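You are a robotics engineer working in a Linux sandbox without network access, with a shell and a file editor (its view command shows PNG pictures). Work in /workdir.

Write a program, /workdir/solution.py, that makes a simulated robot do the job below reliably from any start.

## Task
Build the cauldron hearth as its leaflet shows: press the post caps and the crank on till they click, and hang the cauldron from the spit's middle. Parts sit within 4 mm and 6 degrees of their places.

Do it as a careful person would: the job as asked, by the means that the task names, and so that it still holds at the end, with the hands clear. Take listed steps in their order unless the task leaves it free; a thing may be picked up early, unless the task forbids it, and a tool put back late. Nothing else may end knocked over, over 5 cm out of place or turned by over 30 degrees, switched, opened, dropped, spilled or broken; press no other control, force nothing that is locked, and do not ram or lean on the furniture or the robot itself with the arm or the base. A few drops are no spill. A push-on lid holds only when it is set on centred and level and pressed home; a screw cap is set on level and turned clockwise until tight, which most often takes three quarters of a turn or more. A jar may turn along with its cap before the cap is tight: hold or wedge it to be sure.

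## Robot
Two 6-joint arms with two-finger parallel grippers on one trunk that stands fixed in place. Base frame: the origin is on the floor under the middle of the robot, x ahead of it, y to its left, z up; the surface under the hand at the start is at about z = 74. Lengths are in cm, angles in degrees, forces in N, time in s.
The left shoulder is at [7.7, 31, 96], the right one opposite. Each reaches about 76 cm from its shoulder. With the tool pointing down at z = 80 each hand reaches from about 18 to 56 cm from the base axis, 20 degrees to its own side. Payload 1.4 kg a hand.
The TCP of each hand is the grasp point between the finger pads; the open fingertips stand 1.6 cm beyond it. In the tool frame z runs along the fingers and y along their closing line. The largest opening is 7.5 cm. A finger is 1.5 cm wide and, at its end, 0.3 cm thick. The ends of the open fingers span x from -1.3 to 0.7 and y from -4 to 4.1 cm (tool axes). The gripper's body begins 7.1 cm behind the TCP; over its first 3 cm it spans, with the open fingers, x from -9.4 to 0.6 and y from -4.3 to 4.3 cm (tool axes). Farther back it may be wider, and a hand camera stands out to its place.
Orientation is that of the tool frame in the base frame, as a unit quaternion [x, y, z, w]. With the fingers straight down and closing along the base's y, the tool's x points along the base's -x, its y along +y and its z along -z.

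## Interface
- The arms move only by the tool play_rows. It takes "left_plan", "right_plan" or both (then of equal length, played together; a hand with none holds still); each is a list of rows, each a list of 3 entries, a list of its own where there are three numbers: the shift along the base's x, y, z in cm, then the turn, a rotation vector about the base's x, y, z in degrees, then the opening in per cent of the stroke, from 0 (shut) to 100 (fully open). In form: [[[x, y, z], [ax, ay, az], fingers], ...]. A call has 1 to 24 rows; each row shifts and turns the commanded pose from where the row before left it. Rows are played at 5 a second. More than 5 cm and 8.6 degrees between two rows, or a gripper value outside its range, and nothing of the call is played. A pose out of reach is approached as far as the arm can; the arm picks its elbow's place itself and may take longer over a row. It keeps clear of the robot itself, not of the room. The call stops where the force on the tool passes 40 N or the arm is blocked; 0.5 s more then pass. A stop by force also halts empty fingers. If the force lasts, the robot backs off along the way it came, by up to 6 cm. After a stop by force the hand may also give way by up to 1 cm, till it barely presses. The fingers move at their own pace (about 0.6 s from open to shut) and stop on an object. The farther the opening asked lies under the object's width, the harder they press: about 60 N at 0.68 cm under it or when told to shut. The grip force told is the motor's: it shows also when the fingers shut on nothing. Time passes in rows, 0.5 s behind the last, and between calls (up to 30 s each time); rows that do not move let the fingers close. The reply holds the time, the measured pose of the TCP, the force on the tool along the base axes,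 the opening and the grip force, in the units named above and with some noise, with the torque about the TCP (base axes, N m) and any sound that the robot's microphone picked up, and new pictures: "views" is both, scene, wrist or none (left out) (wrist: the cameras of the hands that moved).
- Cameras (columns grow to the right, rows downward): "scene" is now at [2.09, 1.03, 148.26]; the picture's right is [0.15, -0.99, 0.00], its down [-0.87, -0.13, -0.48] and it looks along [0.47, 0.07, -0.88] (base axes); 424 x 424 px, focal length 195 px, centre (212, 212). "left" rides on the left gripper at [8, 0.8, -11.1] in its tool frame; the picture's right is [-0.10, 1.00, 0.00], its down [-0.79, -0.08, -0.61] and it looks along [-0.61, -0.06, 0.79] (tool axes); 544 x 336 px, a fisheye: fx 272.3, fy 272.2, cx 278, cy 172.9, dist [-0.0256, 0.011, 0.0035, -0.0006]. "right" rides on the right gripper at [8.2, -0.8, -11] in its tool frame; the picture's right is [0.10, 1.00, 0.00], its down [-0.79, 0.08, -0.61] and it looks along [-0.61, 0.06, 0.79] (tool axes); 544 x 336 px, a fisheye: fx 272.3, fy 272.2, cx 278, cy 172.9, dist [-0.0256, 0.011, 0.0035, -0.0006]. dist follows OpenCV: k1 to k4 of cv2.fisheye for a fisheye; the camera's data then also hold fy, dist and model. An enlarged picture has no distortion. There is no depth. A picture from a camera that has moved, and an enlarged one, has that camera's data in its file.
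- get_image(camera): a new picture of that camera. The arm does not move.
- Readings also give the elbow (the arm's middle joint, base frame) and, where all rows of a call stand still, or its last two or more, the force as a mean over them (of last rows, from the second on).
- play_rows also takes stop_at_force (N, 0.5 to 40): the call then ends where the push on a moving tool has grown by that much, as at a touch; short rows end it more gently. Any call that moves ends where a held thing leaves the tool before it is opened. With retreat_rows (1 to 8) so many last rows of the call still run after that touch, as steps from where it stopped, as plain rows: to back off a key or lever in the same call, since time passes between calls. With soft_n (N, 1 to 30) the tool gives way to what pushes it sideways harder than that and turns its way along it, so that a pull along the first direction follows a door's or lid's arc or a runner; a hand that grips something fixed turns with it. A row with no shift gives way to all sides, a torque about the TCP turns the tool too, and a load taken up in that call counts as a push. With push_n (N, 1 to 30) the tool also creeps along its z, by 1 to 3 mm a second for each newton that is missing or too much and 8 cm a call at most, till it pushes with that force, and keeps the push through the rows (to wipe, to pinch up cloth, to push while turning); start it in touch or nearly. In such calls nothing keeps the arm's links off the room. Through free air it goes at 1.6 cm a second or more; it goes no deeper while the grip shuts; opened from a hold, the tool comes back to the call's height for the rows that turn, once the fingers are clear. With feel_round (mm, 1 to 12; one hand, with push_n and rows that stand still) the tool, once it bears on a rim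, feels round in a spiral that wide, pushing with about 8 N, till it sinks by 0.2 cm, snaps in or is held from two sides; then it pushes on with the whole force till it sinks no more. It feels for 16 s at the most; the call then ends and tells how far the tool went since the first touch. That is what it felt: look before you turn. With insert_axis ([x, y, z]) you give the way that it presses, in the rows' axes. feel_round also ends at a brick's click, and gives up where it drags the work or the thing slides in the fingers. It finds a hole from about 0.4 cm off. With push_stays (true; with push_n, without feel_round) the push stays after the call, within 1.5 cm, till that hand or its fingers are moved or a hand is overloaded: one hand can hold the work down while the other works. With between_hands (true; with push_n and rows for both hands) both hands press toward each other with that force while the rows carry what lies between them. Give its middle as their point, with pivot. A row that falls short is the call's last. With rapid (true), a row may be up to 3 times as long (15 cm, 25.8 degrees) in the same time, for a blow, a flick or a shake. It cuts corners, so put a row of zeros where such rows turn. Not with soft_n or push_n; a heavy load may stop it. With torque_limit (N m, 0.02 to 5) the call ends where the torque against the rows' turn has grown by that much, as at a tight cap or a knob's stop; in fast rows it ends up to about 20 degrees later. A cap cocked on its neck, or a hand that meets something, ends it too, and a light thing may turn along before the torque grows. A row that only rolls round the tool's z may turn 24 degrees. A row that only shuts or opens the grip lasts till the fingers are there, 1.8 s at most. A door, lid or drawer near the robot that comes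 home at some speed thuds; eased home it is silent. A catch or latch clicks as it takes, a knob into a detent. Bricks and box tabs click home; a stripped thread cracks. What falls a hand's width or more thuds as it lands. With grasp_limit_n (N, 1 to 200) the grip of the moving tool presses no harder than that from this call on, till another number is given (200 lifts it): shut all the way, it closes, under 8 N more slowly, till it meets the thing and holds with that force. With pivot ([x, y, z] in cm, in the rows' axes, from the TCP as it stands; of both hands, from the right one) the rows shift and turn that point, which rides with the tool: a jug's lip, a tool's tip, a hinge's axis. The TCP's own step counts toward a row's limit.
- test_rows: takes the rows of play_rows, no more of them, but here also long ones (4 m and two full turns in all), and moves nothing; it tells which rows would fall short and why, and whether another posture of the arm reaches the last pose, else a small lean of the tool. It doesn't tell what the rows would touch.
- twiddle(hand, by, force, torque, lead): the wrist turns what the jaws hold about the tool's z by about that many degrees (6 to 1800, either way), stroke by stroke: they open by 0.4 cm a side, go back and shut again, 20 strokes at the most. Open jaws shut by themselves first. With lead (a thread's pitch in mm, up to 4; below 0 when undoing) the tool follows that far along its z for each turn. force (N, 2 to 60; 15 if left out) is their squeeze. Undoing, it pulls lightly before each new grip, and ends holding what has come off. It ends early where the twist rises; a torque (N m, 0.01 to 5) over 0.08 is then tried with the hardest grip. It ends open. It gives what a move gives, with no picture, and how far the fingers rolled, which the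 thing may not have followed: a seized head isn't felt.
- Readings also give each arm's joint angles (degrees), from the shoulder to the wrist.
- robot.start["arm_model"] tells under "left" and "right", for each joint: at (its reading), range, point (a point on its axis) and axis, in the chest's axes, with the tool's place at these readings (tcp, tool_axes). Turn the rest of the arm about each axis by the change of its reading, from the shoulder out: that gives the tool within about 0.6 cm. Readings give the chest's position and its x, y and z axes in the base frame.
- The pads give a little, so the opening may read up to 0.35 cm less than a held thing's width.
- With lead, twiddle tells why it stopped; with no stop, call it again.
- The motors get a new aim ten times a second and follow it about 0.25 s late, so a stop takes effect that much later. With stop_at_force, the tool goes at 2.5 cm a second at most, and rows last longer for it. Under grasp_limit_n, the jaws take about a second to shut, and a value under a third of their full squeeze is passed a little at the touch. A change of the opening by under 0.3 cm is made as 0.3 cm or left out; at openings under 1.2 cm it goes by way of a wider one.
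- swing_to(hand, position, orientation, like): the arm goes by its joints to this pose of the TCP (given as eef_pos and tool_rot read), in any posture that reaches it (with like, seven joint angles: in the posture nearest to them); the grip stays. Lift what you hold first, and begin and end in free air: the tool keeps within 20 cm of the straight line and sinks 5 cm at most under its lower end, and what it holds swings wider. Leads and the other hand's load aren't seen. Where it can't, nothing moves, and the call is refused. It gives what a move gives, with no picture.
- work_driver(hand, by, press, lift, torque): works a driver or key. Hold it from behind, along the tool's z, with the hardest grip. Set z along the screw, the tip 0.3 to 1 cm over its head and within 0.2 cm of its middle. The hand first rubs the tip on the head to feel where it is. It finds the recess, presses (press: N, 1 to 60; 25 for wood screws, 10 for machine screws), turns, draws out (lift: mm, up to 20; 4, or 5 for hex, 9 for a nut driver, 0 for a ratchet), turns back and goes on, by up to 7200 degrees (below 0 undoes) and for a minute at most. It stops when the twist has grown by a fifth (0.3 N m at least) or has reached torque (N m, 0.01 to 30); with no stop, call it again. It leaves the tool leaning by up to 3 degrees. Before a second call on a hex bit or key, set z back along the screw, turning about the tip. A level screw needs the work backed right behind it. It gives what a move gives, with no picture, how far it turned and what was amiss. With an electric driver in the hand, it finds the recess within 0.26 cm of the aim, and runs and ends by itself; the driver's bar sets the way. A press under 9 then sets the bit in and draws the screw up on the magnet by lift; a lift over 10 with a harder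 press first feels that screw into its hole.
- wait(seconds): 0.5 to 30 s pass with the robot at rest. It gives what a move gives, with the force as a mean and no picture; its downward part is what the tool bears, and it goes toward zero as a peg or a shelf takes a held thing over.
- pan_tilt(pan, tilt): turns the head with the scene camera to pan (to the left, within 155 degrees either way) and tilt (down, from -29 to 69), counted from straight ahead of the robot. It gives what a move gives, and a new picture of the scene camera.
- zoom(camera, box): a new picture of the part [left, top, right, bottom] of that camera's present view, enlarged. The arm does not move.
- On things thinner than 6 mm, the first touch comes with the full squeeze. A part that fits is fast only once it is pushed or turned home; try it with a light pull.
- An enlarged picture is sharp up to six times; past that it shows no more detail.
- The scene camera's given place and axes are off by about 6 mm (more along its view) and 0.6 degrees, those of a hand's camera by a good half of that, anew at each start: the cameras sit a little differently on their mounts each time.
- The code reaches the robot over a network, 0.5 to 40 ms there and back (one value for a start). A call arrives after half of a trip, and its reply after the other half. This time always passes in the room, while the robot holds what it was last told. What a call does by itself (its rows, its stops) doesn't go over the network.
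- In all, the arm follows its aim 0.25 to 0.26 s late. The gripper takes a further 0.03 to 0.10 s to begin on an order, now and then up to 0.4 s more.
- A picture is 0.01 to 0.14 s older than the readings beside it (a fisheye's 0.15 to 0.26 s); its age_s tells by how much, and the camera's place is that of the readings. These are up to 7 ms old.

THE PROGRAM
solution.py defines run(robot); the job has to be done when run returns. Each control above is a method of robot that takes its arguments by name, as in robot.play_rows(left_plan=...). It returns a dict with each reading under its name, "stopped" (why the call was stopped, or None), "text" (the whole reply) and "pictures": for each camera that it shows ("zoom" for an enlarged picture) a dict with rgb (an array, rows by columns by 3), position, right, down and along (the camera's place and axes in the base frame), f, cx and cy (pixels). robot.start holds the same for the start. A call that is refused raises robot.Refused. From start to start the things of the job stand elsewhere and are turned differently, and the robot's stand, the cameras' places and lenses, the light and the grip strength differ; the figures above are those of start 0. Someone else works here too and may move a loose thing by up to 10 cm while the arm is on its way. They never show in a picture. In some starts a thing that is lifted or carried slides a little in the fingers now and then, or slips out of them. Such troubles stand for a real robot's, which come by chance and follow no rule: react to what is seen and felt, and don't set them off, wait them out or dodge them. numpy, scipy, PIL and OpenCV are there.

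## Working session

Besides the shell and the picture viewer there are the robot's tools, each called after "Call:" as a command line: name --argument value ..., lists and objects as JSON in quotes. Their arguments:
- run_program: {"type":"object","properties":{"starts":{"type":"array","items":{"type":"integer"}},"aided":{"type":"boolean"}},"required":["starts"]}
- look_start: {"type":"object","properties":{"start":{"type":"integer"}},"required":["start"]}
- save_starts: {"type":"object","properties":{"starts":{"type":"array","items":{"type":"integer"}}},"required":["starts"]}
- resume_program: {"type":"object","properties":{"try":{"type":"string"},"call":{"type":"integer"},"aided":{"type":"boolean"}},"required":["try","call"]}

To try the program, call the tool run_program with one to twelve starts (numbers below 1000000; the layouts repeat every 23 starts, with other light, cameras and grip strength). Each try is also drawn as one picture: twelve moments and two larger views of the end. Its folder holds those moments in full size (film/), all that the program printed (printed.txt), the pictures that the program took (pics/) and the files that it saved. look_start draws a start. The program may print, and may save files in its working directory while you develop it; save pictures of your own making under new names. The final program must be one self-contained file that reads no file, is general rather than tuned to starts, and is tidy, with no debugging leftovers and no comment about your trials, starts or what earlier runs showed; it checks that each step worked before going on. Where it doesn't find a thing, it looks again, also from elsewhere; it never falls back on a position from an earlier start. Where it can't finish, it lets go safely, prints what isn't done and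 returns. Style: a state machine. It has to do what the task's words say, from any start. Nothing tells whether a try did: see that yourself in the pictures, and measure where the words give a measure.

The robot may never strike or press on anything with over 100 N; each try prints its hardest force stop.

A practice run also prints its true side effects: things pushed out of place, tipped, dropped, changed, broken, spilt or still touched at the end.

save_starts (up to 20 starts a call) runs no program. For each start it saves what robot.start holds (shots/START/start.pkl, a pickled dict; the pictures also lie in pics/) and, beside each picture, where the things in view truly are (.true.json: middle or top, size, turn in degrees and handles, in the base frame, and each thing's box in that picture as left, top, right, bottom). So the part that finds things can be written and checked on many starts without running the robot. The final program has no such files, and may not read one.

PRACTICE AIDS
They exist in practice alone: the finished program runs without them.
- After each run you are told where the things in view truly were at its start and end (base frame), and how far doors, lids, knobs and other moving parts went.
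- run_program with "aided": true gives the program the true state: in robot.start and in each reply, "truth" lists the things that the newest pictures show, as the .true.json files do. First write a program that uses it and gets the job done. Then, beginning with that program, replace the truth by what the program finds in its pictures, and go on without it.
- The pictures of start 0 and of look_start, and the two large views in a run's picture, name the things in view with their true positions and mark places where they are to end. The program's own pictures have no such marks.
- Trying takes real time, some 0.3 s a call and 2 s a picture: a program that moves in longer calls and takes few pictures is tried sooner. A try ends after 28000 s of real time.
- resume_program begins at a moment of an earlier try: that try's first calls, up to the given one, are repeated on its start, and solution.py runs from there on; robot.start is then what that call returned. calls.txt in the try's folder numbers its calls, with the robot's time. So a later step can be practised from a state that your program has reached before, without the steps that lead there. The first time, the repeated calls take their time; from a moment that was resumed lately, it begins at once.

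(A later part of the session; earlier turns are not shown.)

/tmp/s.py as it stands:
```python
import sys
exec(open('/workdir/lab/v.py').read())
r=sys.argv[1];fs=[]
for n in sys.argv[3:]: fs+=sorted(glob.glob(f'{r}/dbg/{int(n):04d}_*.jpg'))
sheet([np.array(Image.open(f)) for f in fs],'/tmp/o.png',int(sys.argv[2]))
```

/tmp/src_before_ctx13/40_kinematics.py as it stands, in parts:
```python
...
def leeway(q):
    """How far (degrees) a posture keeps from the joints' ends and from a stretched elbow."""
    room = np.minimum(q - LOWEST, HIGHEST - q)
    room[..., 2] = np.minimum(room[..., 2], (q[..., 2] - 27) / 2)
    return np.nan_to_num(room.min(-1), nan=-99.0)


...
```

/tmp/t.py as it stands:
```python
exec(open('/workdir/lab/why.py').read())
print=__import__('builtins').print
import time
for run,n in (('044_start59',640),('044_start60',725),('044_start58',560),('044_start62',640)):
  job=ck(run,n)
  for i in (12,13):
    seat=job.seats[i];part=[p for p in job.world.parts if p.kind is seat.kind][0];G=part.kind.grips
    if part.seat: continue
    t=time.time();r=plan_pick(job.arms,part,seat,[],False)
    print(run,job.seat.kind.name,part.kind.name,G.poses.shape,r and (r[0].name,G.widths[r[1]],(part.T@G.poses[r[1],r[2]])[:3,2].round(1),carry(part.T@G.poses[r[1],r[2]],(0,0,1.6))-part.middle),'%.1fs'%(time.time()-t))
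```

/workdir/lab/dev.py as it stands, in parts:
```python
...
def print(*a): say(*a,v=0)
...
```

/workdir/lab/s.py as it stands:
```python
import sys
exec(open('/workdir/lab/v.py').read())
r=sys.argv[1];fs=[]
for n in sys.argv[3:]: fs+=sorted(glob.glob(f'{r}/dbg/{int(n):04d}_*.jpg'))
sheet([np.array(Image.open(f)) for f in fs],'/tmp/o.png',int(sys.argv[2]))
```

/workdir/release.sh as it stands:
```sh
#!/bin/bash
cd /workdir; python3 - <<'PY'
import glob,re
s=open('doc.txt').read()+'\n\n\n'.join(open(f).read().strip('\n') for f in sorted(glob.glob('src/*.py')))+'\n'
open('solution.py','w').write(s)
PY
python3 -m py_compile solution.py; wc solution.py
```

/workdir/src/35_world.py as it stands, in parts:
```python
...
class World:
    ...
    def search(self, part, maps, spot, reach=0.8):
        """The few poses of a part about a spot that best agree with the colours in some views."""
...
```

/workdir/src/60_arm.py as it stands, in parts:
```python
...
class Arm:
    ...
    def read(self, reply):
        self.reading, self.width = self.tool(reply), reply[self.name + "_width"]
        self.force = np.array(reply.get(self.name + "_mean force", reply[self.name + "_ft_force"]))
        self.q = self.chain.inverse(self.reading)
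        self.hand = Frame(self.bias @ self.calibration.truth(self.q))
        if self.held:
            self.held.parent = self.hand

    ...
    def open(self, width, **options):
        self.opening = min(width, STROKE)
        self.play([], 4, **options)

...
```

```bash
cd /workdir && sed -i 's|(q\[..., 2\] - 27) / 2)|(q[..., 2] - 27) / 3)|' src/40_kinematics.py && grep -n "placed big\|placed cap" runs/044_start59/full.txt runs/044_start60/full.txt | cut -c1-80; ./dev.sh "v=0"; python3 /tmp/t.py; cat dev.sh
```

```text
runs/044_start59/full.txt:392:547 placed cap miss [-0. 0.04 0.37] true off [-0. 
runs/044_start59/full.txt:445:617 placed cap miss [0.05 0.03 0.16] true off [-0.
runs/044_start59/full.txt:476:653 placed big gear miss [-0.33 0.1 0.82] true off
runs/044_start60/full.txt:519:653 placed cap miss [-0. 0.02 1.01] true off [-0.1
runs/044_start60/full.txt:572:723 placed cap miss [0.01 0.03 0.36] true off [-0.
runs/044_start60/full.txt:598:754 placed big gear miss [-0.01 0.04 0.26] true of
044_start59 cap big gear (324, 48, 4, 4) ('right', np.float64(5.03), array([ 0.3, -0. , -1. ]), array([ 0.09, -0.  , -0.34])) 7.1s
044_start59 cap little gear (324, 48, 4, 4) ('left', np.float64(0.79), array([ 0.8, -0. , -0.6]), array([ 0.29, -0.  ,  0.66])) 20.4s
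044_start60 cap big gear (324, 48, 4, 4) ('right', np.float64(5.03), array([ 0.3, -0. , -1. ]), array([ 0.09, -0.  , -0.34])) 6.3s
044_start60 cap little gear (324, 48, 4, 4) ('right', np.float64(3.4299999999999997), array([ 0. ,  0.8, -0.6]), array([ 0.  ,  0.27, -0.22])) 12.2s
044_start58 big gear little gear (324, 48, 4, 4) ('right', np.float64(3.4299999999999997), array([-0. ,  0.2, -1. ]), array([ 0.  , -0.34, -0.34])) 4.9s
044_start62 cap big gear (324, 48, 4, 4) ('right', np.float64(5.03), array([ 0.,  0., -1.]), array([ 0. ,  0. , -0.7])) 7.1s
044_start62 cap little gear (324, 48, 4, 4) ('right', np.float64(3.4299999999999997), array([-0. ,  0.3, -0.9]), array([ 0.  , -0.28, -0.33])) 5.4s
#!/bin/bash
# dev.sh "python dict items"  [extra.py]
cd /workdir; (cat src/*.py lab/dev.py $2; echo "CFG=dict($1)") > solution.py; python3 -m py_compile solution.py
```

```bash
cd /workdir && ./dev.sh "v=2,resume='/workdir/runs/044_start59/ck/0653_choose.pkl',only=list(range(14)),stop=('plumb',)"
```

```text
(no output)
```

Call:
resume_program --try "044_start59" --call 653 --aided true

```text
start 59: the program ran to its end; ended at 1194 s after 51 calls; force stops 0; side effects: none; picture: runs/045_start59/film.png
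truly, at the start (base frame, cm): flame light middle [41.6, 29.0, 76.8], turned 129.0 degrees; fire ring middle [49.3, 54.2, 74.7], turned -13.0 degrees; forked post middle [61.1, 42.0, 83.0], turned -90.0 degrees; forked post middle [61.1, 36.2, 83.0], turned 0.0 degrees; spit bar middle [49.8, -18.0, 76.5], turned -90.0 degrees; big spit gear middle [60.3, -11.9, 77.4], turned 180.0 degrees; little spit gear middle [60.3, -6.4, 76.6], turned 180.0 degrees; hook cauldron middle [55.4, 31.3, 79.9], turned -13.0 degrees; fire log middle [39.5, 21.5, 75.6], turned 177.0 degrees; fire log middle [39.5, 12.0, 75.6], turned 177.0 degrees; fire log middle [39.5, 2.5, 75.6], turned 177.0 degrees; little pumpkin middle [42.9, -13.7, 77.2], turned -171.0 degrees; little toadstool middle [34.6, 8.7, 76.5], turned 151.0 degrees; post cap middle [34.1, 42.4, 75.6], turned 89.0 degrees; post cap middle [64.8, 38.6, 76.0], turned -178.0 degrees; spit crank middle [52.2, -9.0, 75.7], turned 0.0 degrees
truly, at the end (base frame, cm): flame light middle [56.0, 12.0, 78.4], turned 137.0 degrees; fire ring middle [55.9, 12.0, 77.8], turned -76.0 degrees; forked post middle [56.1, 4.5, 83.6], turned -90.0 degrees; forked post middle [56.1, 19.5, 83.6], turned -90.0 degrees; spit bar middle [56.1, 11.7, 90.1], turned 0.0 degrees; big spit gear middle [56.1, 3.0, 90.0], turned 0.0 degrees; little spit gear middle [56.1, 1.8, 90.0], turned 0.0 degrees; hook cauldron middle [55.4, 31.3, 79.9], turned -13.0 degrees; fire log middle [49.6, 18.5, 77.8], turned 1.0 degrees; fire log middle [48.2, 18.5, 77.8], turned 1.0 degrees; fire log middle [48.9, 18.6, 78.9], turned -148.0 degrees; little pumpkin middle [48.9, 3.0, 77.8], turned -97.0 degrees; little toadstool middle [48.5, 9.0, 78.0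], turned -149.0 degrees; post cap middle [56.1, 4.5, 91.9], turned 90.0 degrees; post cap middle [56.1, 19.5, 91.9], turned -90.0 degrees; spit crank middle [52.2, -9.0, 75.7], turned 0.0 degrees
653 - choose 0s
653 plan little gear left w 0.79 pad [1.1 0. 0.] z [0.8 -0. -0.6] off 3.00
659 see little gear [0. 0.84] h 0.00 p 0.01 0.5 e [0.12 -0.03 0.07] tilt 90.9/90 ray 0.6%
661 see little gear [0. 0.87] h 0.02 p 0.01 0.3 e [0.13 -0.03 0.08] tilt 91.0/90 ray 0.7%
670 - pick 33s
671 see little gear [0. 0.96] h 0.01 p 0.02 0.1 e [-0.06 -0.04 0.26] tilt 90.5/90 ray -0.6%
671 - carry 4s
673 see little gear [0. 0.93] h 0.00 p 0.00 0.2 e [-0.13 0.03 0.12] tilt 92.2/88 ray -0.6%
676 see little gear [0.92 0.95] h 0.10 p 0.12 0.3 e [-0.05 0.14 0.11] tilt 92.4/88 ray 0.1%
678 see little gear [0.92 0.94] h 0.06 p 0.02 0.1 e [-0.06 0.15 0.1] tilt 92.6/88 ray 0.0%
687 - hand_over 18s
688 see little gear [0.95 0.89] h 0.09 p 0.00 0.1 e [-0.04 0.1 -0.01] tilt 92.3/88 ray 0.5%
689 - carry 4s
690 see little gear [0. 0.87 0.98 0.87] h 0.22 p 0.03 0.1 e [-0.03 -0.2 0.09] tilt 90.1/90 ray -1.0%
692 see little gear [0. 0.88 0.97 0.85] h 0.11 p 0.01 0.0 e [-0.06 -0.03 0.1] tilt 90.3/90 ray -0.5%
695 see little gear [0. 0.88 1. 0.81] h 0.02 p 0.00 0.1 e [-0.02 0.01 0.11] tilt 90.2/90 ray -0.1%
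697 - insert 8s
700 - push 4s
703 - release 3s
704 see little gear [0. 0.92 0.9] h 0.05 p 0.06 0.3 e [0.11 -0.17 0.1] tilt 90.3/90 ray -0.2%
704 miss [0.24 0.1 0.21]
704 placed little gear miss [0.24 0.1 0.21] true off [-0. -0.1 -0.1] 479s
704 - choose 0s
704 end 479s
```

```bash
cd /workdir && ./dev.sh "v=2,resume='/workdir/runs/044_start60/ck/0754_choose.pkl',only=list(range(14)),stop=('plumb',)"
```

```text
(no output)
```

Call:
resume_program --try "044_start60" --call 754 --aided true

```text
start 60: the program ran to its end; ended at 1358 s after 50 calls; force stops 0; side effects: none; picture: runs/046_start60/film.png
truly, at the start (base frame, cm): flame light middle [45.1, 22.8, 76.8], turned 126.0 degrees; fire ring middle [41.2, 47.2, 74.7], turned 80.0 degrees; forked post middle [61.1, 37.0, 83.0], turned -90.0 degrees; forked post middle [61.1, 31.2, 83.0], turned 0.0 degrees; spit bar middle [49.8, -23.0, 76.5], turned -90.0 degrees; big spit gear middle [60.3, -16.9, 77.4], turned 180.0 degrees; little spit gear middle [60.3, -11.4, 76.6], turned 180.0 degrees; hook cauldron middle [60.3, 25.0, 79.9], turned -70.0 degrees; fire log middle [39.5, 16.5, 75.6], turned 177.0 degrees; fire log middle [39.5, 7.0, 75.6], turned 177.0 degrees; fire log middle [39.5, -2.5, 75.6], turned 177.0 degrees; little pumpkin middle [51.1, -8.6, 77.2], turned 166.0 degrees; little toadstool middle [45.7, -14.9, 77.4], turned -115.0 degrees; post cap middle [45.7, 31.3, 76.0], turned 29.0 degrees; spit crank middle [52.2, -14.0, 75.7], turned 0.0 degrees; tea towel middle [64.8, -40.3, 76.0], its own corners [[64.1, -53.6, 74.1], [70.7, -42.1, 74.2], [59.1, -29.8, 74.1], [62.0, -48.8, 75.9]], 23% lying open
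truly, at the end (base frame, cm): flame light middle [56.1, 7.0, 78.4], turned 159.0 degrees; fire ring middle [56.2, 6.9, 77.8], turned -45.0 degrees; forked post middle [56.1, -0.5, 83.6], turned -90.0 degrees; forked post middle [56.1, 14.5, 83.6], turned -90.0 degrees; spit bar middle [56.1, 6.7, 90.1], turned 0.0 degrees; big spit gear middle [56.2, -2.0, 90.0], turned 1.0 degrees; little spit gear middle [56.2, -2.9, 90.0], turned -179.0 degrees; hook cauldron middle [60.3, 25.0, 79.9], turned -70.0 degrees; fire log middle [48.2, 13.5, 77.8], turned -1.0 degrees; fire log middle [49.7, 13.5, 77.8], turned 0.0 degrees; fire log middle [48.9, 13.6, 78.9], turned 88.0 degrees; little pumpkin middle [48.9, -2.0, 77.8], turned 156.0 degrees; little toadstool middle [48.5, 4.0, 78.0], turned -106.0 degrees; post cap middle [56.1, -0.5, 91.9], turned 89.0 degrees; post cap middle [56.1, 14.5, 91.9], turned 91.0 degrees; spit crank middle [52.2, -14.0, 75.7], turned 0.0 degrees
754 - choose 0s
754 plan little gear right w 0.79 pad [1.1 0. 0.] z [0.8 -0. -0.6] off 3.00
758 see little gear [0. 0.95] h 0.11 p 0.23 0.4 e [-0.07 -0.43 -0.07] tilt 90.5/90 ray -0.3%
760 see little gear [0. 0.93] h 0.03 p 0.05 0.2 e [-0.02 -0.43 -0.08] tilt 90.4/90 ray -0.1%
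766 - pick 18s
767 see little gear [0. 0.94] h 0.04 p 0.00 0.2 e [-0.11 -0.37 -0.05] tilt 90.7/90 ray -0.8%
767 - carry 2s
769 see little gear [0.93 0.9] h 0.10 p 0.03 0.1 e [-0.14 0.09 0.28] tilt 19.9/159 ray -0.9%
773 see little gear [0. 0.92] h 0.00 p 0.01 0.1 e [-0.2 0.13 0.15] tilt 21.0/159 ray -0.7%
775 see little gear [0. 0.9] h 0.06 p 0.03 0.0 e [-0.17 0.14 0.16] tilt 21.0/159 ray -0.5%
783 - hand_over 20s
784 see little gear [0. 0.93] h 0.02 p 0.01 0.2 e [-0.14 0.15 0.19] tilt 21.0/159 ray -0.7%
785 - carry 3s
786 see little gear [0. 0.95 0.91 0. ] h 0.08 p 0.02 0.0 e [-0.18 0.02 0.19] tilt 90.3/89 ray -1.5%
788 see little gear [0. 0.94 0.94 0.3] h 0.10 p 0.00 0.0 e [0.02 0.29 0.16] tilt 90.7/89 ray -0.9%
792 see little gear [0. 0.95 0.95 0.96] h 0.06 p 0.00 0.0 e [-0.12 0.19 0.15] tilt 89.9/90 ray -1.5%
797 - insert 10s
800 - push 6s
803 - release 4s
804 see little gear [0. 0.91 0.8] h 0.07 p 0.06 0.3 e [-0.1 0.07 0.1] tilt 90.0/90 ray -0.8%
804 miss [0. 0.06 0.9]
804 placed little gear miss [0. 0.06 0.9] true off [0.1 -0.1 -0.1] 545s
804 - choose 0s
804 end 545s
```

```bash
cd /workdir && awk '$1>=195 && $1<=400' runs/044_start60/full.txt | grep -v " - \(choose\|recover\|carry\|pick\)" | grep -v "^2[0-9][0-9] at \|^3[0-9][0-9] at " | cut -c1-130 | head -70; echo; awk '$1>=980 && $1<=1000' runs/044_start59/full.txt | grep -v " at \[" | cut -c1-130; echo;  awk '$1>=640 && $1<=668' runs/044_start63/full.txt | grep -v " at \[" | cut -c1-130
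```

```text
196 see log [0.92 0.88] h 0.13 p 0.14 1.2 e [-0.12 0.05 0.12] tilt 90.2/90 ray -1.0%
202 see log [0.94 0.94] h 0.11 p 0.21 1.0 e [0.02 0.15 0.03] tilt 90.7/90 ray -0.1%
205 see log [0.88 0.96 0.95] h 0.23 p 0.06 1.2 e [0.14 0.16 0.01] tilt 90.9/90 ray 0.6%
207 see log [0.91 0.97 0.92] h 0.26 p 0.03 0.6 e [0.07 0.13 -0.06] tilt 90.3/91 ray 0.6%
210 see log [0.89 0.98 0.95] h 0.19 p 0.02 0.6 e [0.16 0.06 -0.03] tilt 90.1/91 ray 0.9%
214 - insert 9s
217 see log [0.83 0.96 0.86] h 0.09 p 0.03 0.5 e [0.1 0.08 -0.13] tilt 90.1/91 ray 1.0%
217 setback: the log has gone past its opening
220 see log [0.87 0.97] h 0.07 p 0.04 0.4 e [0.16 0.02 -0.08] tilt 89.8/91 ray 1.2%
223 see log [0.87 0.99 0.97] h 0.04 p 0.02 1.2 e [0.17 0.07 -0.07] tilt 89.6/91 ray 1.1%
225 see log [0.89 0.98 0.97] h 0.19 p 0.02 0.3 e [0.18 0.1 -0.14] tilt 89.7/90 ray 1.5%
231 see log [0.89 0.98 0.98] h 0.09 p 0.00 0.2 e [0.2 0.09 -0.08] tilt 89.9/90 ray 1.3%
233 - insert 8s
236 see log [0.87 0.99 0.89] h 0.11 p 0.01 0.3 e [0.16 0. -0.11] tilt 90.2/90 ray 1.2%
236 - push 3s
239 see log [0.87 0.97 0.97] h 0.09 p 0.01 0.6 e [0.13 0.06 -0.05] tilt 89.7/90 ray 0.8%
239 - roll_aside 4s
240 see log [0.86 0.97 0.97] h 0.02 p 0.01 0.7 e [0.13 0.07 -0.05] tilt 89.7/90 ray 0.9%
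242 see log [0.87 0.98 0.96] h 0.19 p 0.00 0.8 e [0.18 0.02 -0.05] tilt 90.4/90 ray 1.1%
247 see log [0.87 0.98 0.96] h 0.04 p 0.01 0.6 e [0.16 0.05 -0.05] tilt 90.0/90 ray 1.0%
253 - insert 9s
256 see log [0.84 0.97 0.95] h 0.04 p 0.00 0.5 e [0.15 0.1 -0.09] tilt 90.2/90 ray 1.1%
256 - push 3s
259 see log [0.86 0.98 0.44] h 0.17 p 0.00 0.5 e [0.11 0.04 -0.03] tilt 90.1/90 ray 0.7%
259 - roll_aside 4s
260 see log [0.85 0.99 0.44] h 0.01 p 0.01 0.5 e [0.12 0.04 -0.04] tilt 90.1/90 ray 0.8%
262 see log [0.87 0.98 0.41] h 0.04 p 0.01 0.6 e [0.17 0.06 -0.1] tilt 90.2/90 ray 1.3%
266 see log [0.82 0.99 0.41] h 0.10 p 0.00 0.5 e [0.18 0.05 -0.06] tilt 90.2/90 ray 1.1%
268 - insert 7s
271 see log [0.88 0.95 0.46] h 0.10 p 0.01 0.5 e [0.08 0.04 -0.05] tilt 90.3/90 ray 0.6%
271 - push 3s
274 see log [0.9 0.98 0.5] h 0.11 p 0.01 0.4 e [0.08 0.06 -0.1] tilt 90.1/90 ray 0.8%
274 - roll_aside 4s
275 see log [0.89 0.99 0.49] h 0.01 p 0.02 0.5 e [0.1 0.06 -0.1] tilt 90.1/90 ray 0.9%
277 see log [0.86 0.98 0.5] h 0.19 p 0.00 0.6 e [0.17 0.06 -0.07] tilt 90.0/90 ray 1.1%
280 see log [0.83 0.99 0.41] h 0.07 p 0.03 0.3 e [0.13 0.11 -0.06] tilt 90.1/90 ray 0.9%
282 - insert 6s
285 see log [0.89 0.95 0.54] h 0.05 p 0.01 0.8 e [0.12 0.02 -0.03] tilt 90.4/89 ray 0.7%
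285 setback: the log has gone past its opening
289 see log [0.87 0.98] h 0.10 p 0.01 0.7 e [0.15 0.09 -0.12] tilt 90.2/90 ray 1.2%
291 see log [0. 0.99] h 0.00 p 0.03 0.4 e [-0.15 0.38 -0.08] tilt 90.0/89 ray -0.2%
296 - set_down 58s
300 inspect log True [0.79 0.96] [38. 27. 75.7] e [-0.03 0.41 0.07] tilt 90.1/90 ray 1.0%
300 plan log left w 5.40 pad [-0.3 -0.2 0.] z [0. -0. -1.] off 3.00
303 see log [0. 0.97] h 0.03 p 0.08 2.3 e [-0.09 0.44 0.13] tilt 89.9/90 ray -1.3%
305 see log [0. 0.98] h 0.08 p 0.08 0.7 e [-0.14 0.41 0.07] tilt 90.0/90 ray -1.3%
311 see log [0. 0.93] h 0.03 p 0.10 0.4 e [-0.02 0.31 0.05] tilt 89.9/90 ray -0.8%
314 see log [0.85 0.94 0.39] h 0.05 p 0.06 0.7 e [0.02 0.09 -0.04] tilt 90.4/91 ray 0.2%
316 see log [0.89 0.96 0.71] h 0.20 p 0.05 0.4 e [0.14 0.02 -0.1] tilt 90.5/91 ray 1.1%
323 see log [0.88 0.97 0.92] h 0.12 p 0.04 0.5 e [0.09 0.08 -0.1] tilt 90.1/90 ray 0.9%
327 - insert 11s
330 see log [0.86 0.97 0.93] h 0.12 p 0.01 0.7 e [0.16 0.02 -0.08] tilt 89.7/90 ray 1.1%
331 - push 5s
334 - release 1s
335 see log [0.86 0.95 0.96] h 0.10 p 0.09 3.3 e [-0.05 0.12 0.06] tilt 96.1/98 ray -0.5%
338 see log [0.89 0.86 0.98] h 0.21 p 0.18 0.6 e [0. 0.14 0.07] tilt 98.0/98 ray -0.7%
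341 see log [0.92 0.94 0.96] h 0.25 p 0.19 1.0 e [-0.01 0.08 0.07] tilt 99.3/98 ray -0.1%
341 setback: the log doesn't sit right
341 plan log left w 5.40 pad [-0.3 0.2 -0.] z [0.5 0.1 -0.8] off 3.00
344 see log [0.91 0.93] h 0.08 p 0.08 0.5 e [-0.09 0.1 0.06] tilt 98.8/98 ray -0.6%
346 see log [0.9 0.91] h 0.24 p 0.05 0.3 e [-0.13 0.11 0.08] tilt 98.6/98 ray -0.9%
353 see log [0.91 0.87 0.8] h 0.07 p 0.05 0.6 e [-0.09 0.13 0.03] tilt 90.2/91 ray -0.7%
355 - push 6s
358 - release 2s
359 see log [0.87 0.44 0.86] h 0.21 p 0.15 0.4 e [-0.11 -0.01 0.15] tilt 91.2/100 ray -1.0%
362 see log [0.89 0.67 0.98] h 0.15 p 0.32 1.1 e [-0.03 0.41 0.08] tilt 91.2/100 ray -1.6%
365 see log [0.91 0.86 0.95] h 0.25 p 0.18 0.5 e [-0.01 0.32 -0.06] tilt 92.7/100 ray 1.3%
365 setback: the log doesn't sit right
365 plan log left w 5.40 pad [-0.3 -0.2 0.] z [0. 0. -1.] off 3.00
368 see log [0.85 0.36] h 0.10 p 0.24 1.0 e [-0.06 0.13 0.08] tilt 91.7/100 ray -0.6%

983 see crank [0.65 0.74 0.65 0.95 0.77] h 0.11 p 0.04 0.8 e [0.21 -0.08 0.05] tilt 89.8/90 ray -0.9%
986 - swing 18s
989 - release 3s
990 see crank [0. 0.95 0. ] h 0.06 p 0.04 0.3 e [-0.09 -0.11 0.2] tilt 90.8/90 ray -0.4%
990 miss [0.24 0.07 52.97]
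990 - check 1s
993 see crank [0.91 0.39] h 0.25 p 0.15 0.5 e [-0.05 -0.22 0.15] tilt 90.8/90 ray -1.2%
993 setback: the crank isn't where it was
997 see post [0.91 0.98] h 0.06 p 0.01 0.2 e [0.05 -0. 0.02] tilt 0.2/0 ray 0.0%
999 see post [0.94 0.96] h 0.07 p 0.00 0.4 e [0. -0. 0.02] tilt 0.2/0 ray -0.1%
999 - recover 5s

641 - insert 7s
644 - push 5s
647 - release 4s
648 see little gear [0. 0.96 0.86] h 0.02 p 0.04 0.5 e [-0.1 0.12 0.04] tilt 90.0/90 ray -0.7%
648 miss [0. 0.05 0.94]
648 placed little gear miss [0. 0.05 0.94] true off [0.1 -0.1 -0.1] 781s
648 - choose 0s
648 plan crank right w 1.60 pad [2.8 -0.3 -3.] z [-0. 0.5 -0.9] off 3.00
651 see crank [0. 0.] h 0.01 p 0.05 0.3 e [8.45 0.49 -0. ] tilt 90.0/90 ray -1.4%
651 setback: the crank isn't where it was
653 see post [0.89 0.99] h 0.13 p 0.02 0.3 e [0.06 0.02 0.01] tilt 0.3/0 ray 0.1%
655 see post [0.93 0.95] h 0.16 p 0.03 0.9 e [0.01 0. 0. ] tilt 0.2/0 ray 0.0%
655 - recover 8s
659 inspect crank False [-1. 0.] [41.7 -28.9 75.7] e [8.51 0.5 0. ] tilt 90.0/90 ray 16.1%
666 guess crank [0.62 0.91] [33.2 -29.5 75.7]
```

```bash
cd /workdir && awk '$1>=205 && $1<=290' runs/044_start60/full.txt | grep " at \[\| - \|setback" | cut -c1-90 | awk 'NR<48'; python3 lab/s.py runs/044_start60 4 207 217 236 239 256 259 274 335; grep "placed log\|miss" runs/044_start60/full.txt | awk '$1<420' | tail -8
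```

```text
206 at [-0.06 0.02 3.09] [-0.3 0. -0.2] F [1.5 -0.5 -0.4] w 5.29
208 at [0.03 -0.07 2.65] [-0. 0. 0.1] F [-1.7 0.7 0.] w 5.29
209 at [0.05 -0.02 2.65] [-0. 0. 0.1] F [-0.5 -0.1 0.] w 5.29
211 at [-0.05 -0.04 2.36] [0. -0. -0.2] F [0.5 -0.3 0.4] w 5.29
212 at [0.06 -0.02 2.38] [0. -0. 0.] F [-0.1 -0. 0.4] w 5.29
213 at [0.06 -0.01 2.37] [0. -0. 0.] F [-0.1 -0.1 0.4] w 5.29
214 at [-0.06 0.02 1.34] [0.1 -0. 0.1] F [-0.3 -0.1 2.5] w 5.29
214 - insert 9s
215 at [0.04 0.02 1.31] [0. -0. 0.1] F [-1. 0.1 3.8] w 5.29
216 at [0.06 0.01 1.31] [0. -0. 0.1] F [-1.3 0.4 2.7] w 5.29
217 setback: the log has gone past its opening
219 - recover 2s
221 - carry 2s
224 at [-0.15 0.11 3.08] [0.1 -0. 0.3] F [-1.4 0.5 0.4] w 5.29
226 at [0.14 0.01 2.72] [0. -0. -0.1] F [-0.8 0.1 0.5] w 5.29
227 at [0.09 -0.02 2.63] [0. -0. -0.2] F [0.7 -0.3 0.5] w 5.29
228 at [-0. -0.11 2.63] [-0.2 0. -0.1] F [-0.5 0. 0.2] w 5.29
229 at [0.09 0.04 2.68] [-0. 0. 0.3] F [0. -0.2 0.1] w 5.29
230 at [-0.06 0.04 2.53] [0.1 -0. 0.1] F [0.6 -0.6 0.1] w 5.29
232 at [-0.01 0. 2.2] [0.1 -0. -0.1] F [-0.9 0.3 0.3] w 5.29
233 at [-0.13 0.06 1.27] [0.2 -0. -0.2] F [-0.3 0. 1.7] w 5.29
233 - insert 8s
234 at [-0.07 0.04 1.24] [0.1 -0. -0.1] F [-0.8 -0. 3.1] w 5.29
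235 at [-0.02 -0.04 1.21] [-0. 0. -0.1] F [0.2 -0.1 3.2] w 5.29
236 - push 3s
237 at [-1.27 -0.01 1.32] [-0.1 0. -0.] F [1.3 -0. 1.3] w 5.29
238 at [-1.38 0.11 2.64] [0.1 -0. 0.] F [0. 0. -0.7] w 5.29
239 - roll_aside 4s
241 at [0.08 -0.17 3.4] [-0.3 0. -0.2] F [-2.1 0.7 0.1] w 5.29
243 at [-0.07 0.1 2.72] [0.2 -0. 0.1] F [0.5 -0.2 0.2] w 5.29
244 at [-0.13 0.15 2.47] [0.4 -0. 0.] F [-1.2 0.6 0.3] w 5.29
245 at [-0. -0.07 2.55] [-0.1 0. -0.2] F [-0.3 -0.1 -0.] w 5.29
246 at [0.05 -0.04 2.57] [-0.1 0. -0.1] F [1. -0.6 -0.2] w 5.29
248 at [-0.07 0.03 2.28] [-0. 0. 0.] F [-0.8 0. -0.] w 5.29
249 at [0.09 -0.05 2.39] [-0.1 0. 0.] F [-0.4 0.2 0.1] w 5.29
250 at [0.05 -0.04 2.31] [-0.1 0. 0.] F [0.2 -0.3 0.4] w 5.29
251 at [-0.09 0.02 2.25] [0.1 -0. 0.] F [-1.2 0.5 0.] w 5.29
252 at [0.03 0.03 2.18] [0.1 -0. 0.] F [0.1 -0.2 0.] w 5.29
253 at [-0.07 0.07 1.33] [0.1 -0. 0.] F [-0.1 -0.2 0.6] w 5.29
253 - insert 9s
254 at [0.09 0.02 1.21] [-0.1 0. 0.] F [-0.4 -0.1 0.3] w 5.29
255 at [0.1 0.01 1.17] [-0.1 0. 0.1] F [-0.4 -0.3 2.1] w 5.29
256 - push 3s
257 at [-1. -0.05 1.44] [-0.6 0. 0.2] F [1.4 -0.1 0.3] w 5.29
258 at [-1.29 -0. 2.89] [-0.1 0. 0.] F [0.5 -0.1 -0.3] w 5.29
259 - roll_aside 4s
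261 at [0.12 -0.03 3.35] [-0.2 0. -0.1] F [1.4 -0.2 -0.2] w 5.29
126 placed flame miss [0.05 0.07 0.54] true off [0. 0. -0.] 177s
158 miss [0.04 0.08 0.08]
158 placed ring miss [0.04 0.08 0.08] true off [0.1 -0.1 0.] 205s
191 miss [0.13 0.72 0.35]
191 placed log miss [0.13 0.72 0.35] true off [0.8 -0.2 -0.] 234s
393 miss [0.1 0.2 2.4]
407 miss [0.2 0.11 4.37]
407 placed log miss [0.2 0.11 4.37] true off [0.1 -0.1 0.3] 514s
```

View /tmp/o.png

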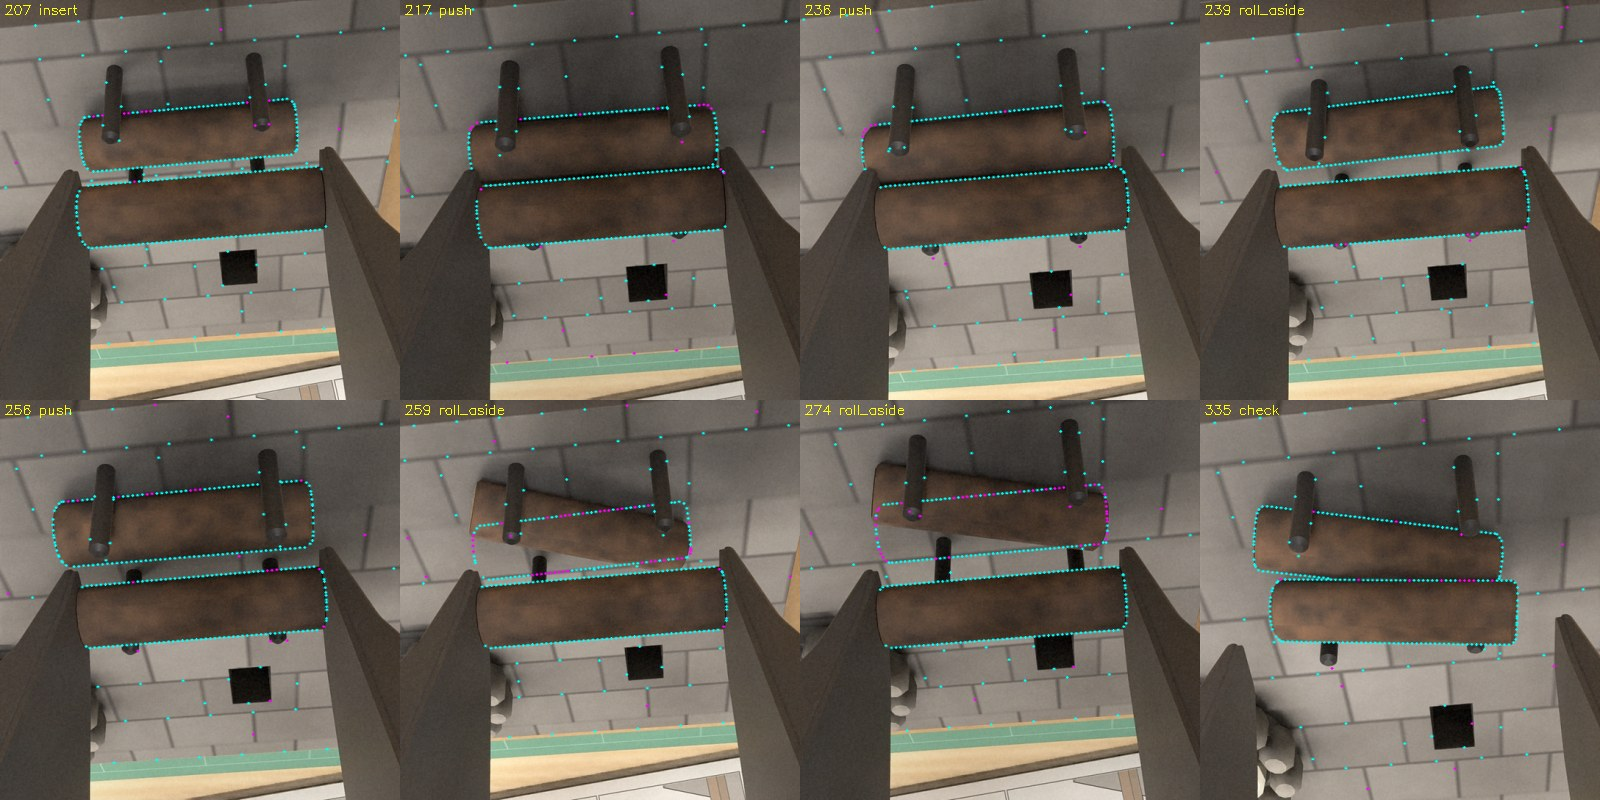

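```bash
cd /workdir && cat > /tmp/lg.py <<'E'
import glob,re
out=[]
for f in sorted(glob.glob('/workdir/runs/0[34][0-9]_start*/full.txt')):
    if f.split('/')[-2][:3]<'036': continue
    L=open(f).read().split('\n');I=[i for i,l in enumerate(L) if 'placed log' in l]
    if len(I)<2: continue
    m=re.search(r'miss \[(.*?)\] true off ?(\[.*?\])?',L[I[0]]);S=L[I[0]:I[1]]
    out.append((float(m.group(1).split()[1]),f.split('/')[-2][:3]+'/'+f.split('/')[-2][9:],m.group(2),sum('- roll_aside' in l for l in S),[l.split('setback: the log ')[-1][:12] for l in S if 'setback' in l]))
print(len(out))
for o in sorted(out):
    if o[0]>0.3 or o[3] or o[4]: print(o)
print([o[0] for o in sorted(out)])
E
python3 /tmp/lg.py
```

```text
47
(0.09, '040/139', '[0.1 -0.1 0.]', 3, [])
(0.15, '038/121', '[0. -0.1 -0.]', 0, ["isn't where "])
(0.28, '044/59', '[-0.2 0. 0.]', 0, ["isn't where "])
(0.31, '037/119', '[-0.2 -0.2 0.]', 0, [])
(0.31, '042/14', '[-0.3 0.1 -0.]', 0, [])
(0.34, '044/61', '[-0.2 -0. 0.]', 0, [])
(0.35, '037/102', '[-0.2 -0. -0.]', 0, [])
(0.37, '037/115', '[-0.3 -0. 0.]', 0, [])
(0.39, '044/63', '[-0.2 -0. -0.]', 0, [])
(0.4, '037/103', '[-0.3 -0.1 0.]', 0, [])
(0.57, '040/145', '[-0.5 -0.1 0.]', 0, [])
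(0.62, '037/117', '[-0.5 -0.1 0.]', 0, [])
(0.65, '037/116', '[-0.5 -0.1 0.]', 0, [])
(0.65, '040/142', '[-0.4 -0. 0.]', 0, [])
(0.67, '038/122', '[-0.6 -0.2 -0.]', 0, ["isn't where ", '228 setback:', '279 setback:', "isn't to be ", 'has gone pas', "doesn't sit "])
(0.72, '036/101', '[-0.6 -0.1 -0.]', 0, [])
(0.72, '044/60', '[0.8 -0.2 -0.]', 3, ['has gone pas', 'has gone pas', "doesn't sit ", "doesn't sit ", "isn't where "])
(1.55, '036/98', '[-1.5 -0.2 0.]', 0, [])
[0.01, 0.02, 0.08, 0.09, 0.09, 0.09, 0.09, 0.1, 0.11, 0.11, 0.12, 0.13, 0.13, 0.14, 0.14, 0.14, 0.14, 0.15, 0.15, 0.15, 0.15, 0.15, 0.15, 0.16, 0.16, 0.16, 0.17, 0.2, 0.22, 0.24, 0.27, 0.28, 0.31, 0.31, 0.34, 0.35, 0.37, 0.39, 0.4, 0.57, 0.62, 0.65, 0.65, 0.67, 0.72, 0.72, 1.55]
```

```bash
cd /workdir && ./release.sh && python3 lab/unused.py; cp solution.py old/release_2.py; awk 'length>125' solution.py | wc -l
```

```text
  3101  18955 153579 solution.py
local awry {'part'}
long lines []
0
```

Call:
run_program --starts '[18,19,20,21,22]'

```text
start 18: the program ran to its end; ended at 1470 s after 890 calls; force stops 0; side effects: none; picture: runs/047_start18/film.png
truly, at the start (base frame, cm): flame light middle [33.8, 5.8, 76.4], turned -156.0 degrees; fire ring middle [51.4, 46.4, 74.7], turned 102.0 degrees; forked post middle [61.1, 37.0, 83.0], turned -90.0 degrees; forked post middle [61.1, 31.2, 83.0], turned 0.0 degrees; spit bar middle [49.8, -23.0, 76.5], turned -90.0 degrees; big spit gear middle [60.3, -16.9, 77.4], turned 180.0 degrees; little spit gear middle [60.3, -11.4, 76.6], turned 180.0 degrees; hook cauldron middle [60.3, 25.0, 79.9], turned -70.0 degrees; fire log middle [39.5, 16.5, 75.6], turned 178.0 degrees; fire log middle [39.5, 7.0, 75.6], turned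 178.0 degrees; fire log middle [39.5, -2.5, 75.6], turned 178.0 degrees; little pumpkin middle [34.4, 0.1, 76.3], turned 1.0 degrees; little toadstool middle [34.5, -16.8, 76.5], turned -96.0 degrees; post cap middle [39.0, 38.3, 76.0], turned -168.0 degrees; post cap middle [53.0, 28.0, 76.0], turned 121.0 degrees; spit crank middle [52.2, -14.0, 75.7], turned 0.0 degrees
truly, at the end (base frame, cm): flame light middle [56.1, 7.0, 78.4], turned -66.0 degrees; fire ring middle [56.2, 6.9, 77.8], turned 30.0 degrees; forked post middle [56.1, -0.5, 83.6], turned -90.0 degrees; forked post middle [56.1, 14.5, 83.6], turned -90.0 degrees; spit bar middle [56.1, 6.7, 90.1], turned 180.0 degrees; big spit gear middle [56.1, -2.0, 90.0], turned 180.0 degrees; little spit gear middle [56.1, -2.8, 90.0], turned 0.0 degrees; hook cauldron middle [56.1, 7.0, 85.9], turned -91.0 degrees; fire log middle [48.1, 13.6, 77.8], turned 0.0 degrees; fire log middle [49.6, 13.5, 77.8], turned 180.0 degrees; fire log middle [48.9, 13.5, 78.9], turned 0.0 degrees; little pumpkin middle [48.9, -2.0, 77.8], turned 23.0 degrees; little toadstool middle [48.5, 4.0, 78.0], turned -58.0 degrees; post cap middle [56.1, -0.5, 91.9], turned 90.0 degrees; post cap middle [56.1, 14.5, 91.9], turned 91.0 degrees; spit crank middle [56.1, -5.3, 88.7], turned 2.0 degrees
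setback: the log has gone past its opening
setback: the log doesn't sit right
setback: the log isn't where it was
the hearth is built

start 19: the program ran to its end; ended at 1464 s after 864 calls; force stops 0; side effects: none; picture: runs/047_start19/film.png
truly, at the start (base frame, cm): flame light middle [49.2, 8.6, 76.8], turned -80.0 degrees; fire ring middle [48.2, 23.2, 75.6], turned 30.0 degrees; forked post middle [61.1, 22.0, 83.0], turned -90.0 degrees; forked post middle [61.1, 16.2, 83.0], turned 0.0 degrees; spit bar middle [49.8, -38.0, 76.5], turned -90.0 degrees; big spit gear middle [60.3, -31.9, 77.4], turned 180.0 degrees; little spit gear middle [60.3, -26.4, 76.6], turned 180.0 degrees; hook cauldron middle [60.3, 10.0, 79.9], turned -70.0 degrees; fire log middle [39.5, 1.5, 75.6], turned 178.0 degrees; fire log middle [39.5, -8.0, 75.6], turned 178.0 degrees; fire log middle [39.5, -17.5, 75.6], turned 178.0 degrees; little pumpkin middle [35.5, -27.0, 77.2], turned -66.0 degrees; little toadstool middle [37.7, -33.8, 77.4], turned 126.0 degrees; post cap middle [56.4, 33.6, 75.1], turned 38.0 degrees; post cap middle [35.4, 10.6, 76.0], turned 53.0 degrees; spit crank middle [52.2, -29.0, 75.7], turned 0.0 degrees
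truly, at the end (base frame, cm): flame light middle [56.1, -8.0, 78.4], turned -101.0 degrees; fire ring middle [56.1, -8.1, 77.8], turned 60.0 degrees; forked post middle [56.1, -15.5, 83.6], turned -90.0 degrees; forked post middle [56.1, -0.5, 83.6], turned -90.0 degrees; spit bar middle [56.2, -8.3, 90.1], turned 0.0 degrees; big spit gear middle [56.2, -17.0, 90.0], turned -180.0 degrees; little spit gear middle [56.2, -17.8, 90.0], turned -180.0 degrees; hook cauldron middle [56.1, -7.9, 85.9], turned -90.0 degrees; fire log middle [49.7, -1.4, 77.8], turned 49.0 degrees; fire log middle [48.2, -1.4, 77.8], turned 0.0 degrees; fire log middle [48.9, -1.5, 78.9], turned 0.0 degrees; little pumpkin middle [48.9, -17.0, 77.8], turned -110.0 degrees; little toadstool middle [48.5, -11.0, 78.0], turned 135.0 degrees; post cap middle [56.1, -15.5, 91.9], turned -90.0 degrees; post cap middle [56.1, -0.5, 91.9], turned 90.0 degrees; spit crank middle [56.2, -20.3, 88.7], turned 178.0 degrees
setback: stopped in row 5 (left hand): the arm was blocked; the commanded pose is now the measured one
setback: the little gear has slipped from the fingers
the hearth is built

start 20: the program ran to its end; ended at 1326 s after 800 calls; force stops 0; side effects: none; picture: runs/047_start20/film.png
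truly, at the start (base frame, cm): flame light middle [36.2, 25.2, 76.8], turned -10.0 degrees; fire ring middle [39.6, 33.0, 75.6], turned -80.0 degrees; forked post middle [56.1, 32.0, 83.0], turned -90.0 degrees; forked post middle [56.1, 26.2, 83.0], turned 0.0 degrees; spit bar middle [44.8, -28.0, 76.5], turned -90.0 degrees; big spit gear middle [55.3, -21.9, 77.4], turned -180.0 degrees; little spit gear middle [55.3, -16.4, 76.6], turned 180.0 degrees; hook cauldron middle [59.2, 19.1, 79.9], turned -66.0 degrees; fire log middle [34.5, 11.5, 75.6], turned 179.0 degrees; fire log middle [34.5, 2.0, 75.6], turned 179.0 degrees; fire log middle [34.5, -7.5, 75.6], turned 179.0 degrees; little pumpkin middle [59.5, 1.9, 77.2], turned -165.0 degrees; little toadstool middle [38.2, -15.6, 77.4], turned 169.0 degrees; post cap middle [31.6, 38.3, 74.8], turned -61.0 degrees; post cap middle [35.6, 19.6, 76.0], turned 113.0 degrees; spit crank middle [47.2, -19.0, 75.7], turned 0.0 degrees
truly, at the end (base frame, cm): flame light middle [51.1, 2.0, 78.4], turned 18.0 degrees; fire ring middle [51.2, 1.9, 77.8], turned -45.0 degrees; forked post middle [51.1, -5.4, 83.6], turned -90.0 degrees; forked post middle [51.1, 9.6, 83.6], turned -90.0 degrees; spit bar middle [51.2, 1.7, 90.1], turned 167.0 degrees; big spit gear middle [51.2, -7.0, 90.0], turned -180.0 degrees; little spit gear middle [51.2, -7.8, 90.0], turned -180.0 degrees; hook cauldron middle [51.2, 2.1, 85.9], turned -90.0 degrees; fire log middle [44.6, 8.4, 77.8], turned 58.0 degrees; fire log middle [43.1, 8.5, 77.8], turned 0.0 degrees; fire log middle [43.9, 8.6, 78.9], turned 0.0 degrees; little pumpkin middle [43.9, -7.0, 77.8], turned -172.0 degrees; little toadstool middle [43.5, -1.0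, 78.0], turned -174.0 degrees; post cap middle [51.1, -5.5, 91.9], turned -89.0 degrees; post cap middle [51.1, 9.6, 91.9], turned 90.0 degrees; spit crank middle [51.2, -10.3, 88.7], turned 7.0 degrees
the hearth is built

start 21: the program ran to its end; ended at 1416 s after 821 calls; force stops 0; side effects: none; picture: runs/047_start21/film.png
truly, at the start (base frame, cm): flame light middle [36.8, 21.5, 76.8], turned -175.0 degrees; fire ring middle [37.1, 36.5, 74.7], turned -124.0 degrees; forked post middle [46.1, 27.0, 83.0], turned -90.0 degrees; forked post middle [46.1, 21.2, 83.0], turned 0.0 degrees; spit bar middle [34.8, -33.0, 76.5], turned -90.0 degrees; big spit gear middle [45.3, -26.9, 77.4], turned 180.0 degrees; little spit gear middle [45.3, -21.4, 76.6], turned 180.0 degrees; hook cauldron middle [36.1, 13.5, 79.9], turned -179.0 degrees; fire log middle [24.5, 6.5, 75.6], turned 177.0 degrees; fire log middle [24.5, -3.0, 75.6], turned 176.0 degrees; fire log middle [24.5, -12.5, 75.6], turned 176.0 degrees; little pumpkin middle [29.8, -26.9, 77.2], turned 44.0 degrees; little toadstool middle [51.2, -33.5, 76.5], turned 131.0 degrees; post cap middle [21.4, 37.7, 75.1], turned -47.0 degrees; post cap middle [22.7, 14.5, 76.0], turned -117.0 degrees; spit crank middle [37.2, -24.0, 75.7], turned 0.0 degrees
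truly, at the end (base frame, cm): flame light middle [41.1, -3.1, 78.4], turned 155.0 degrees; fire ring middle [41.1, -3.2, 77.8], turned -105.0 degrees; forked post middle [41.1, -10.5, 83.6], turned -90.0 degrees; forked post middle [41.1, 4.5, 83.6], turned -90.0 degrees; spit bar middle [41.0, -3.4, 90.1], turned 0.0 degrees; big spit gear middle [41.1, -12.0, 90.0], turned -180.0 degrees; little spit gear middle [41.1, -12.8, 90.0], turned 180.0 degrees; hook cauldron middle [41.0, -2.7, 85.9], turned -91.0 degrees; fire log middle [33.1, 3.4, 77.8], turned 0.0 degrees; fire log middle [34.6, 3.4, 77.8], turned 52.0 degrees; fire log middle [33.9, 3.6, 78.9], turned 109.0 degrees; little pumpkin middle [33.9, -12.0, 77.8], turned -8.0 degrees; little toadstool middle [33.5, -6.0, 78.0], turned -165.0 degrees; post cap middle [41.1, -10.5, 91.9], turned -90.0 degrees; post cap middle [41.1, 4.6, 91.9], turned -89.0 degrees; spit crank middle [41.0, -15.4, 88.7], turned 175.0 degrees
the hearth is built

start 22: the program ran to its end; ended at 1409 s after 801 calls; force stops 0; side effects: none; picture: runs/047_start22/film.png
truly, at the start (base frame, cm): flame light middle [42.3, 18.0, 76.8], turned -146.0 degrees; fire ring middle [53.2, 42.6, 74.7], turned 91.0 degrees; forked post middle [51.1, 32.0, 83.0], turned -90.0 degrees; forked post middle [51.1, 26.2, 83.0], turned 0.0 degrees; spit bar middle [39.8, -28.0, 76.5], turned -90.0 degrees; big spit gear middle [50.3, -21.9, 77.4], turned 180.0 degrees; little spit gear middle [50.3, -16.4, 76.6], turned 180.0 degrees; hook cauldron middle [39.1, 27.1, 79.9], turned 122.0 degrees; fire log middle [29.5, 11.5, 75.6], turned 178.0 degrees; fire log middle [29.5, 2.0, 75.6], turned 178.0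 degrees; fire log middle [29.5, -7.5, 75.6], turned 178.0 degrees; little pumpkin middle [24.6, -16.9, 76.3], turned 44.0 degrees; little toadstool middle [54.8, -5.3, 77.4], turned 103.0 degrees; post cap middle [59.2, 30.4, 75.1], turned -4.0 degrees; post cap middle [34.7, 20.3, 76.0], turned -95.0 degrees; spit crank middle [42.2, -19.0, 75.7], turned 0.0 degrees
truly, at the end (base frame, cm): flame light middle [46.0, 2.1, 78.4], turned -162.0 degrees; fire ring middle [46.0, 2.1, 77.8], turned 104.0 degrees; forked post middle [46.1, -5.5, 83.6], turned -90.0 degrees; forked post middle [46.1, 9.5, 83.6], turned -90.0 degrees; spit bar middle [46.1, 1.7, 90.1], turned 0.0 degrees; big spit gear middle [46.2, -7.0, 90.0], turned -180.0 degrees; little spit gear middle [46.1, -7.8, 90.0], turned -180.0 degrees; hook cauldron middle [46.1, 2.3, 85.9], turned -89.0 degrees; fire log middle [39.6, 8.5, 77.8], turned 26.0 degrees; fire log middle [38.1, 8.4, 77.8], turned 159.0 degrees; fire log middle [38.9, 8.5, 78.9], turned 0.0 degrees; little pumpkin middle [38.9, -7.0, 77.8], turned -24.0 degrees; little toadstool middle [38.5, -1.0, 78.0], turned 119.0 degrees; post cap middle [46.1, -5.5, 91.9], turned -90.0 degrees; post cap middle [46.1, 9.5, 91.9], turned -91.0 degrees; spit crank middle [46.2, -10.3, 88.7], turned 178.0 degrees
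the hearth is built
```

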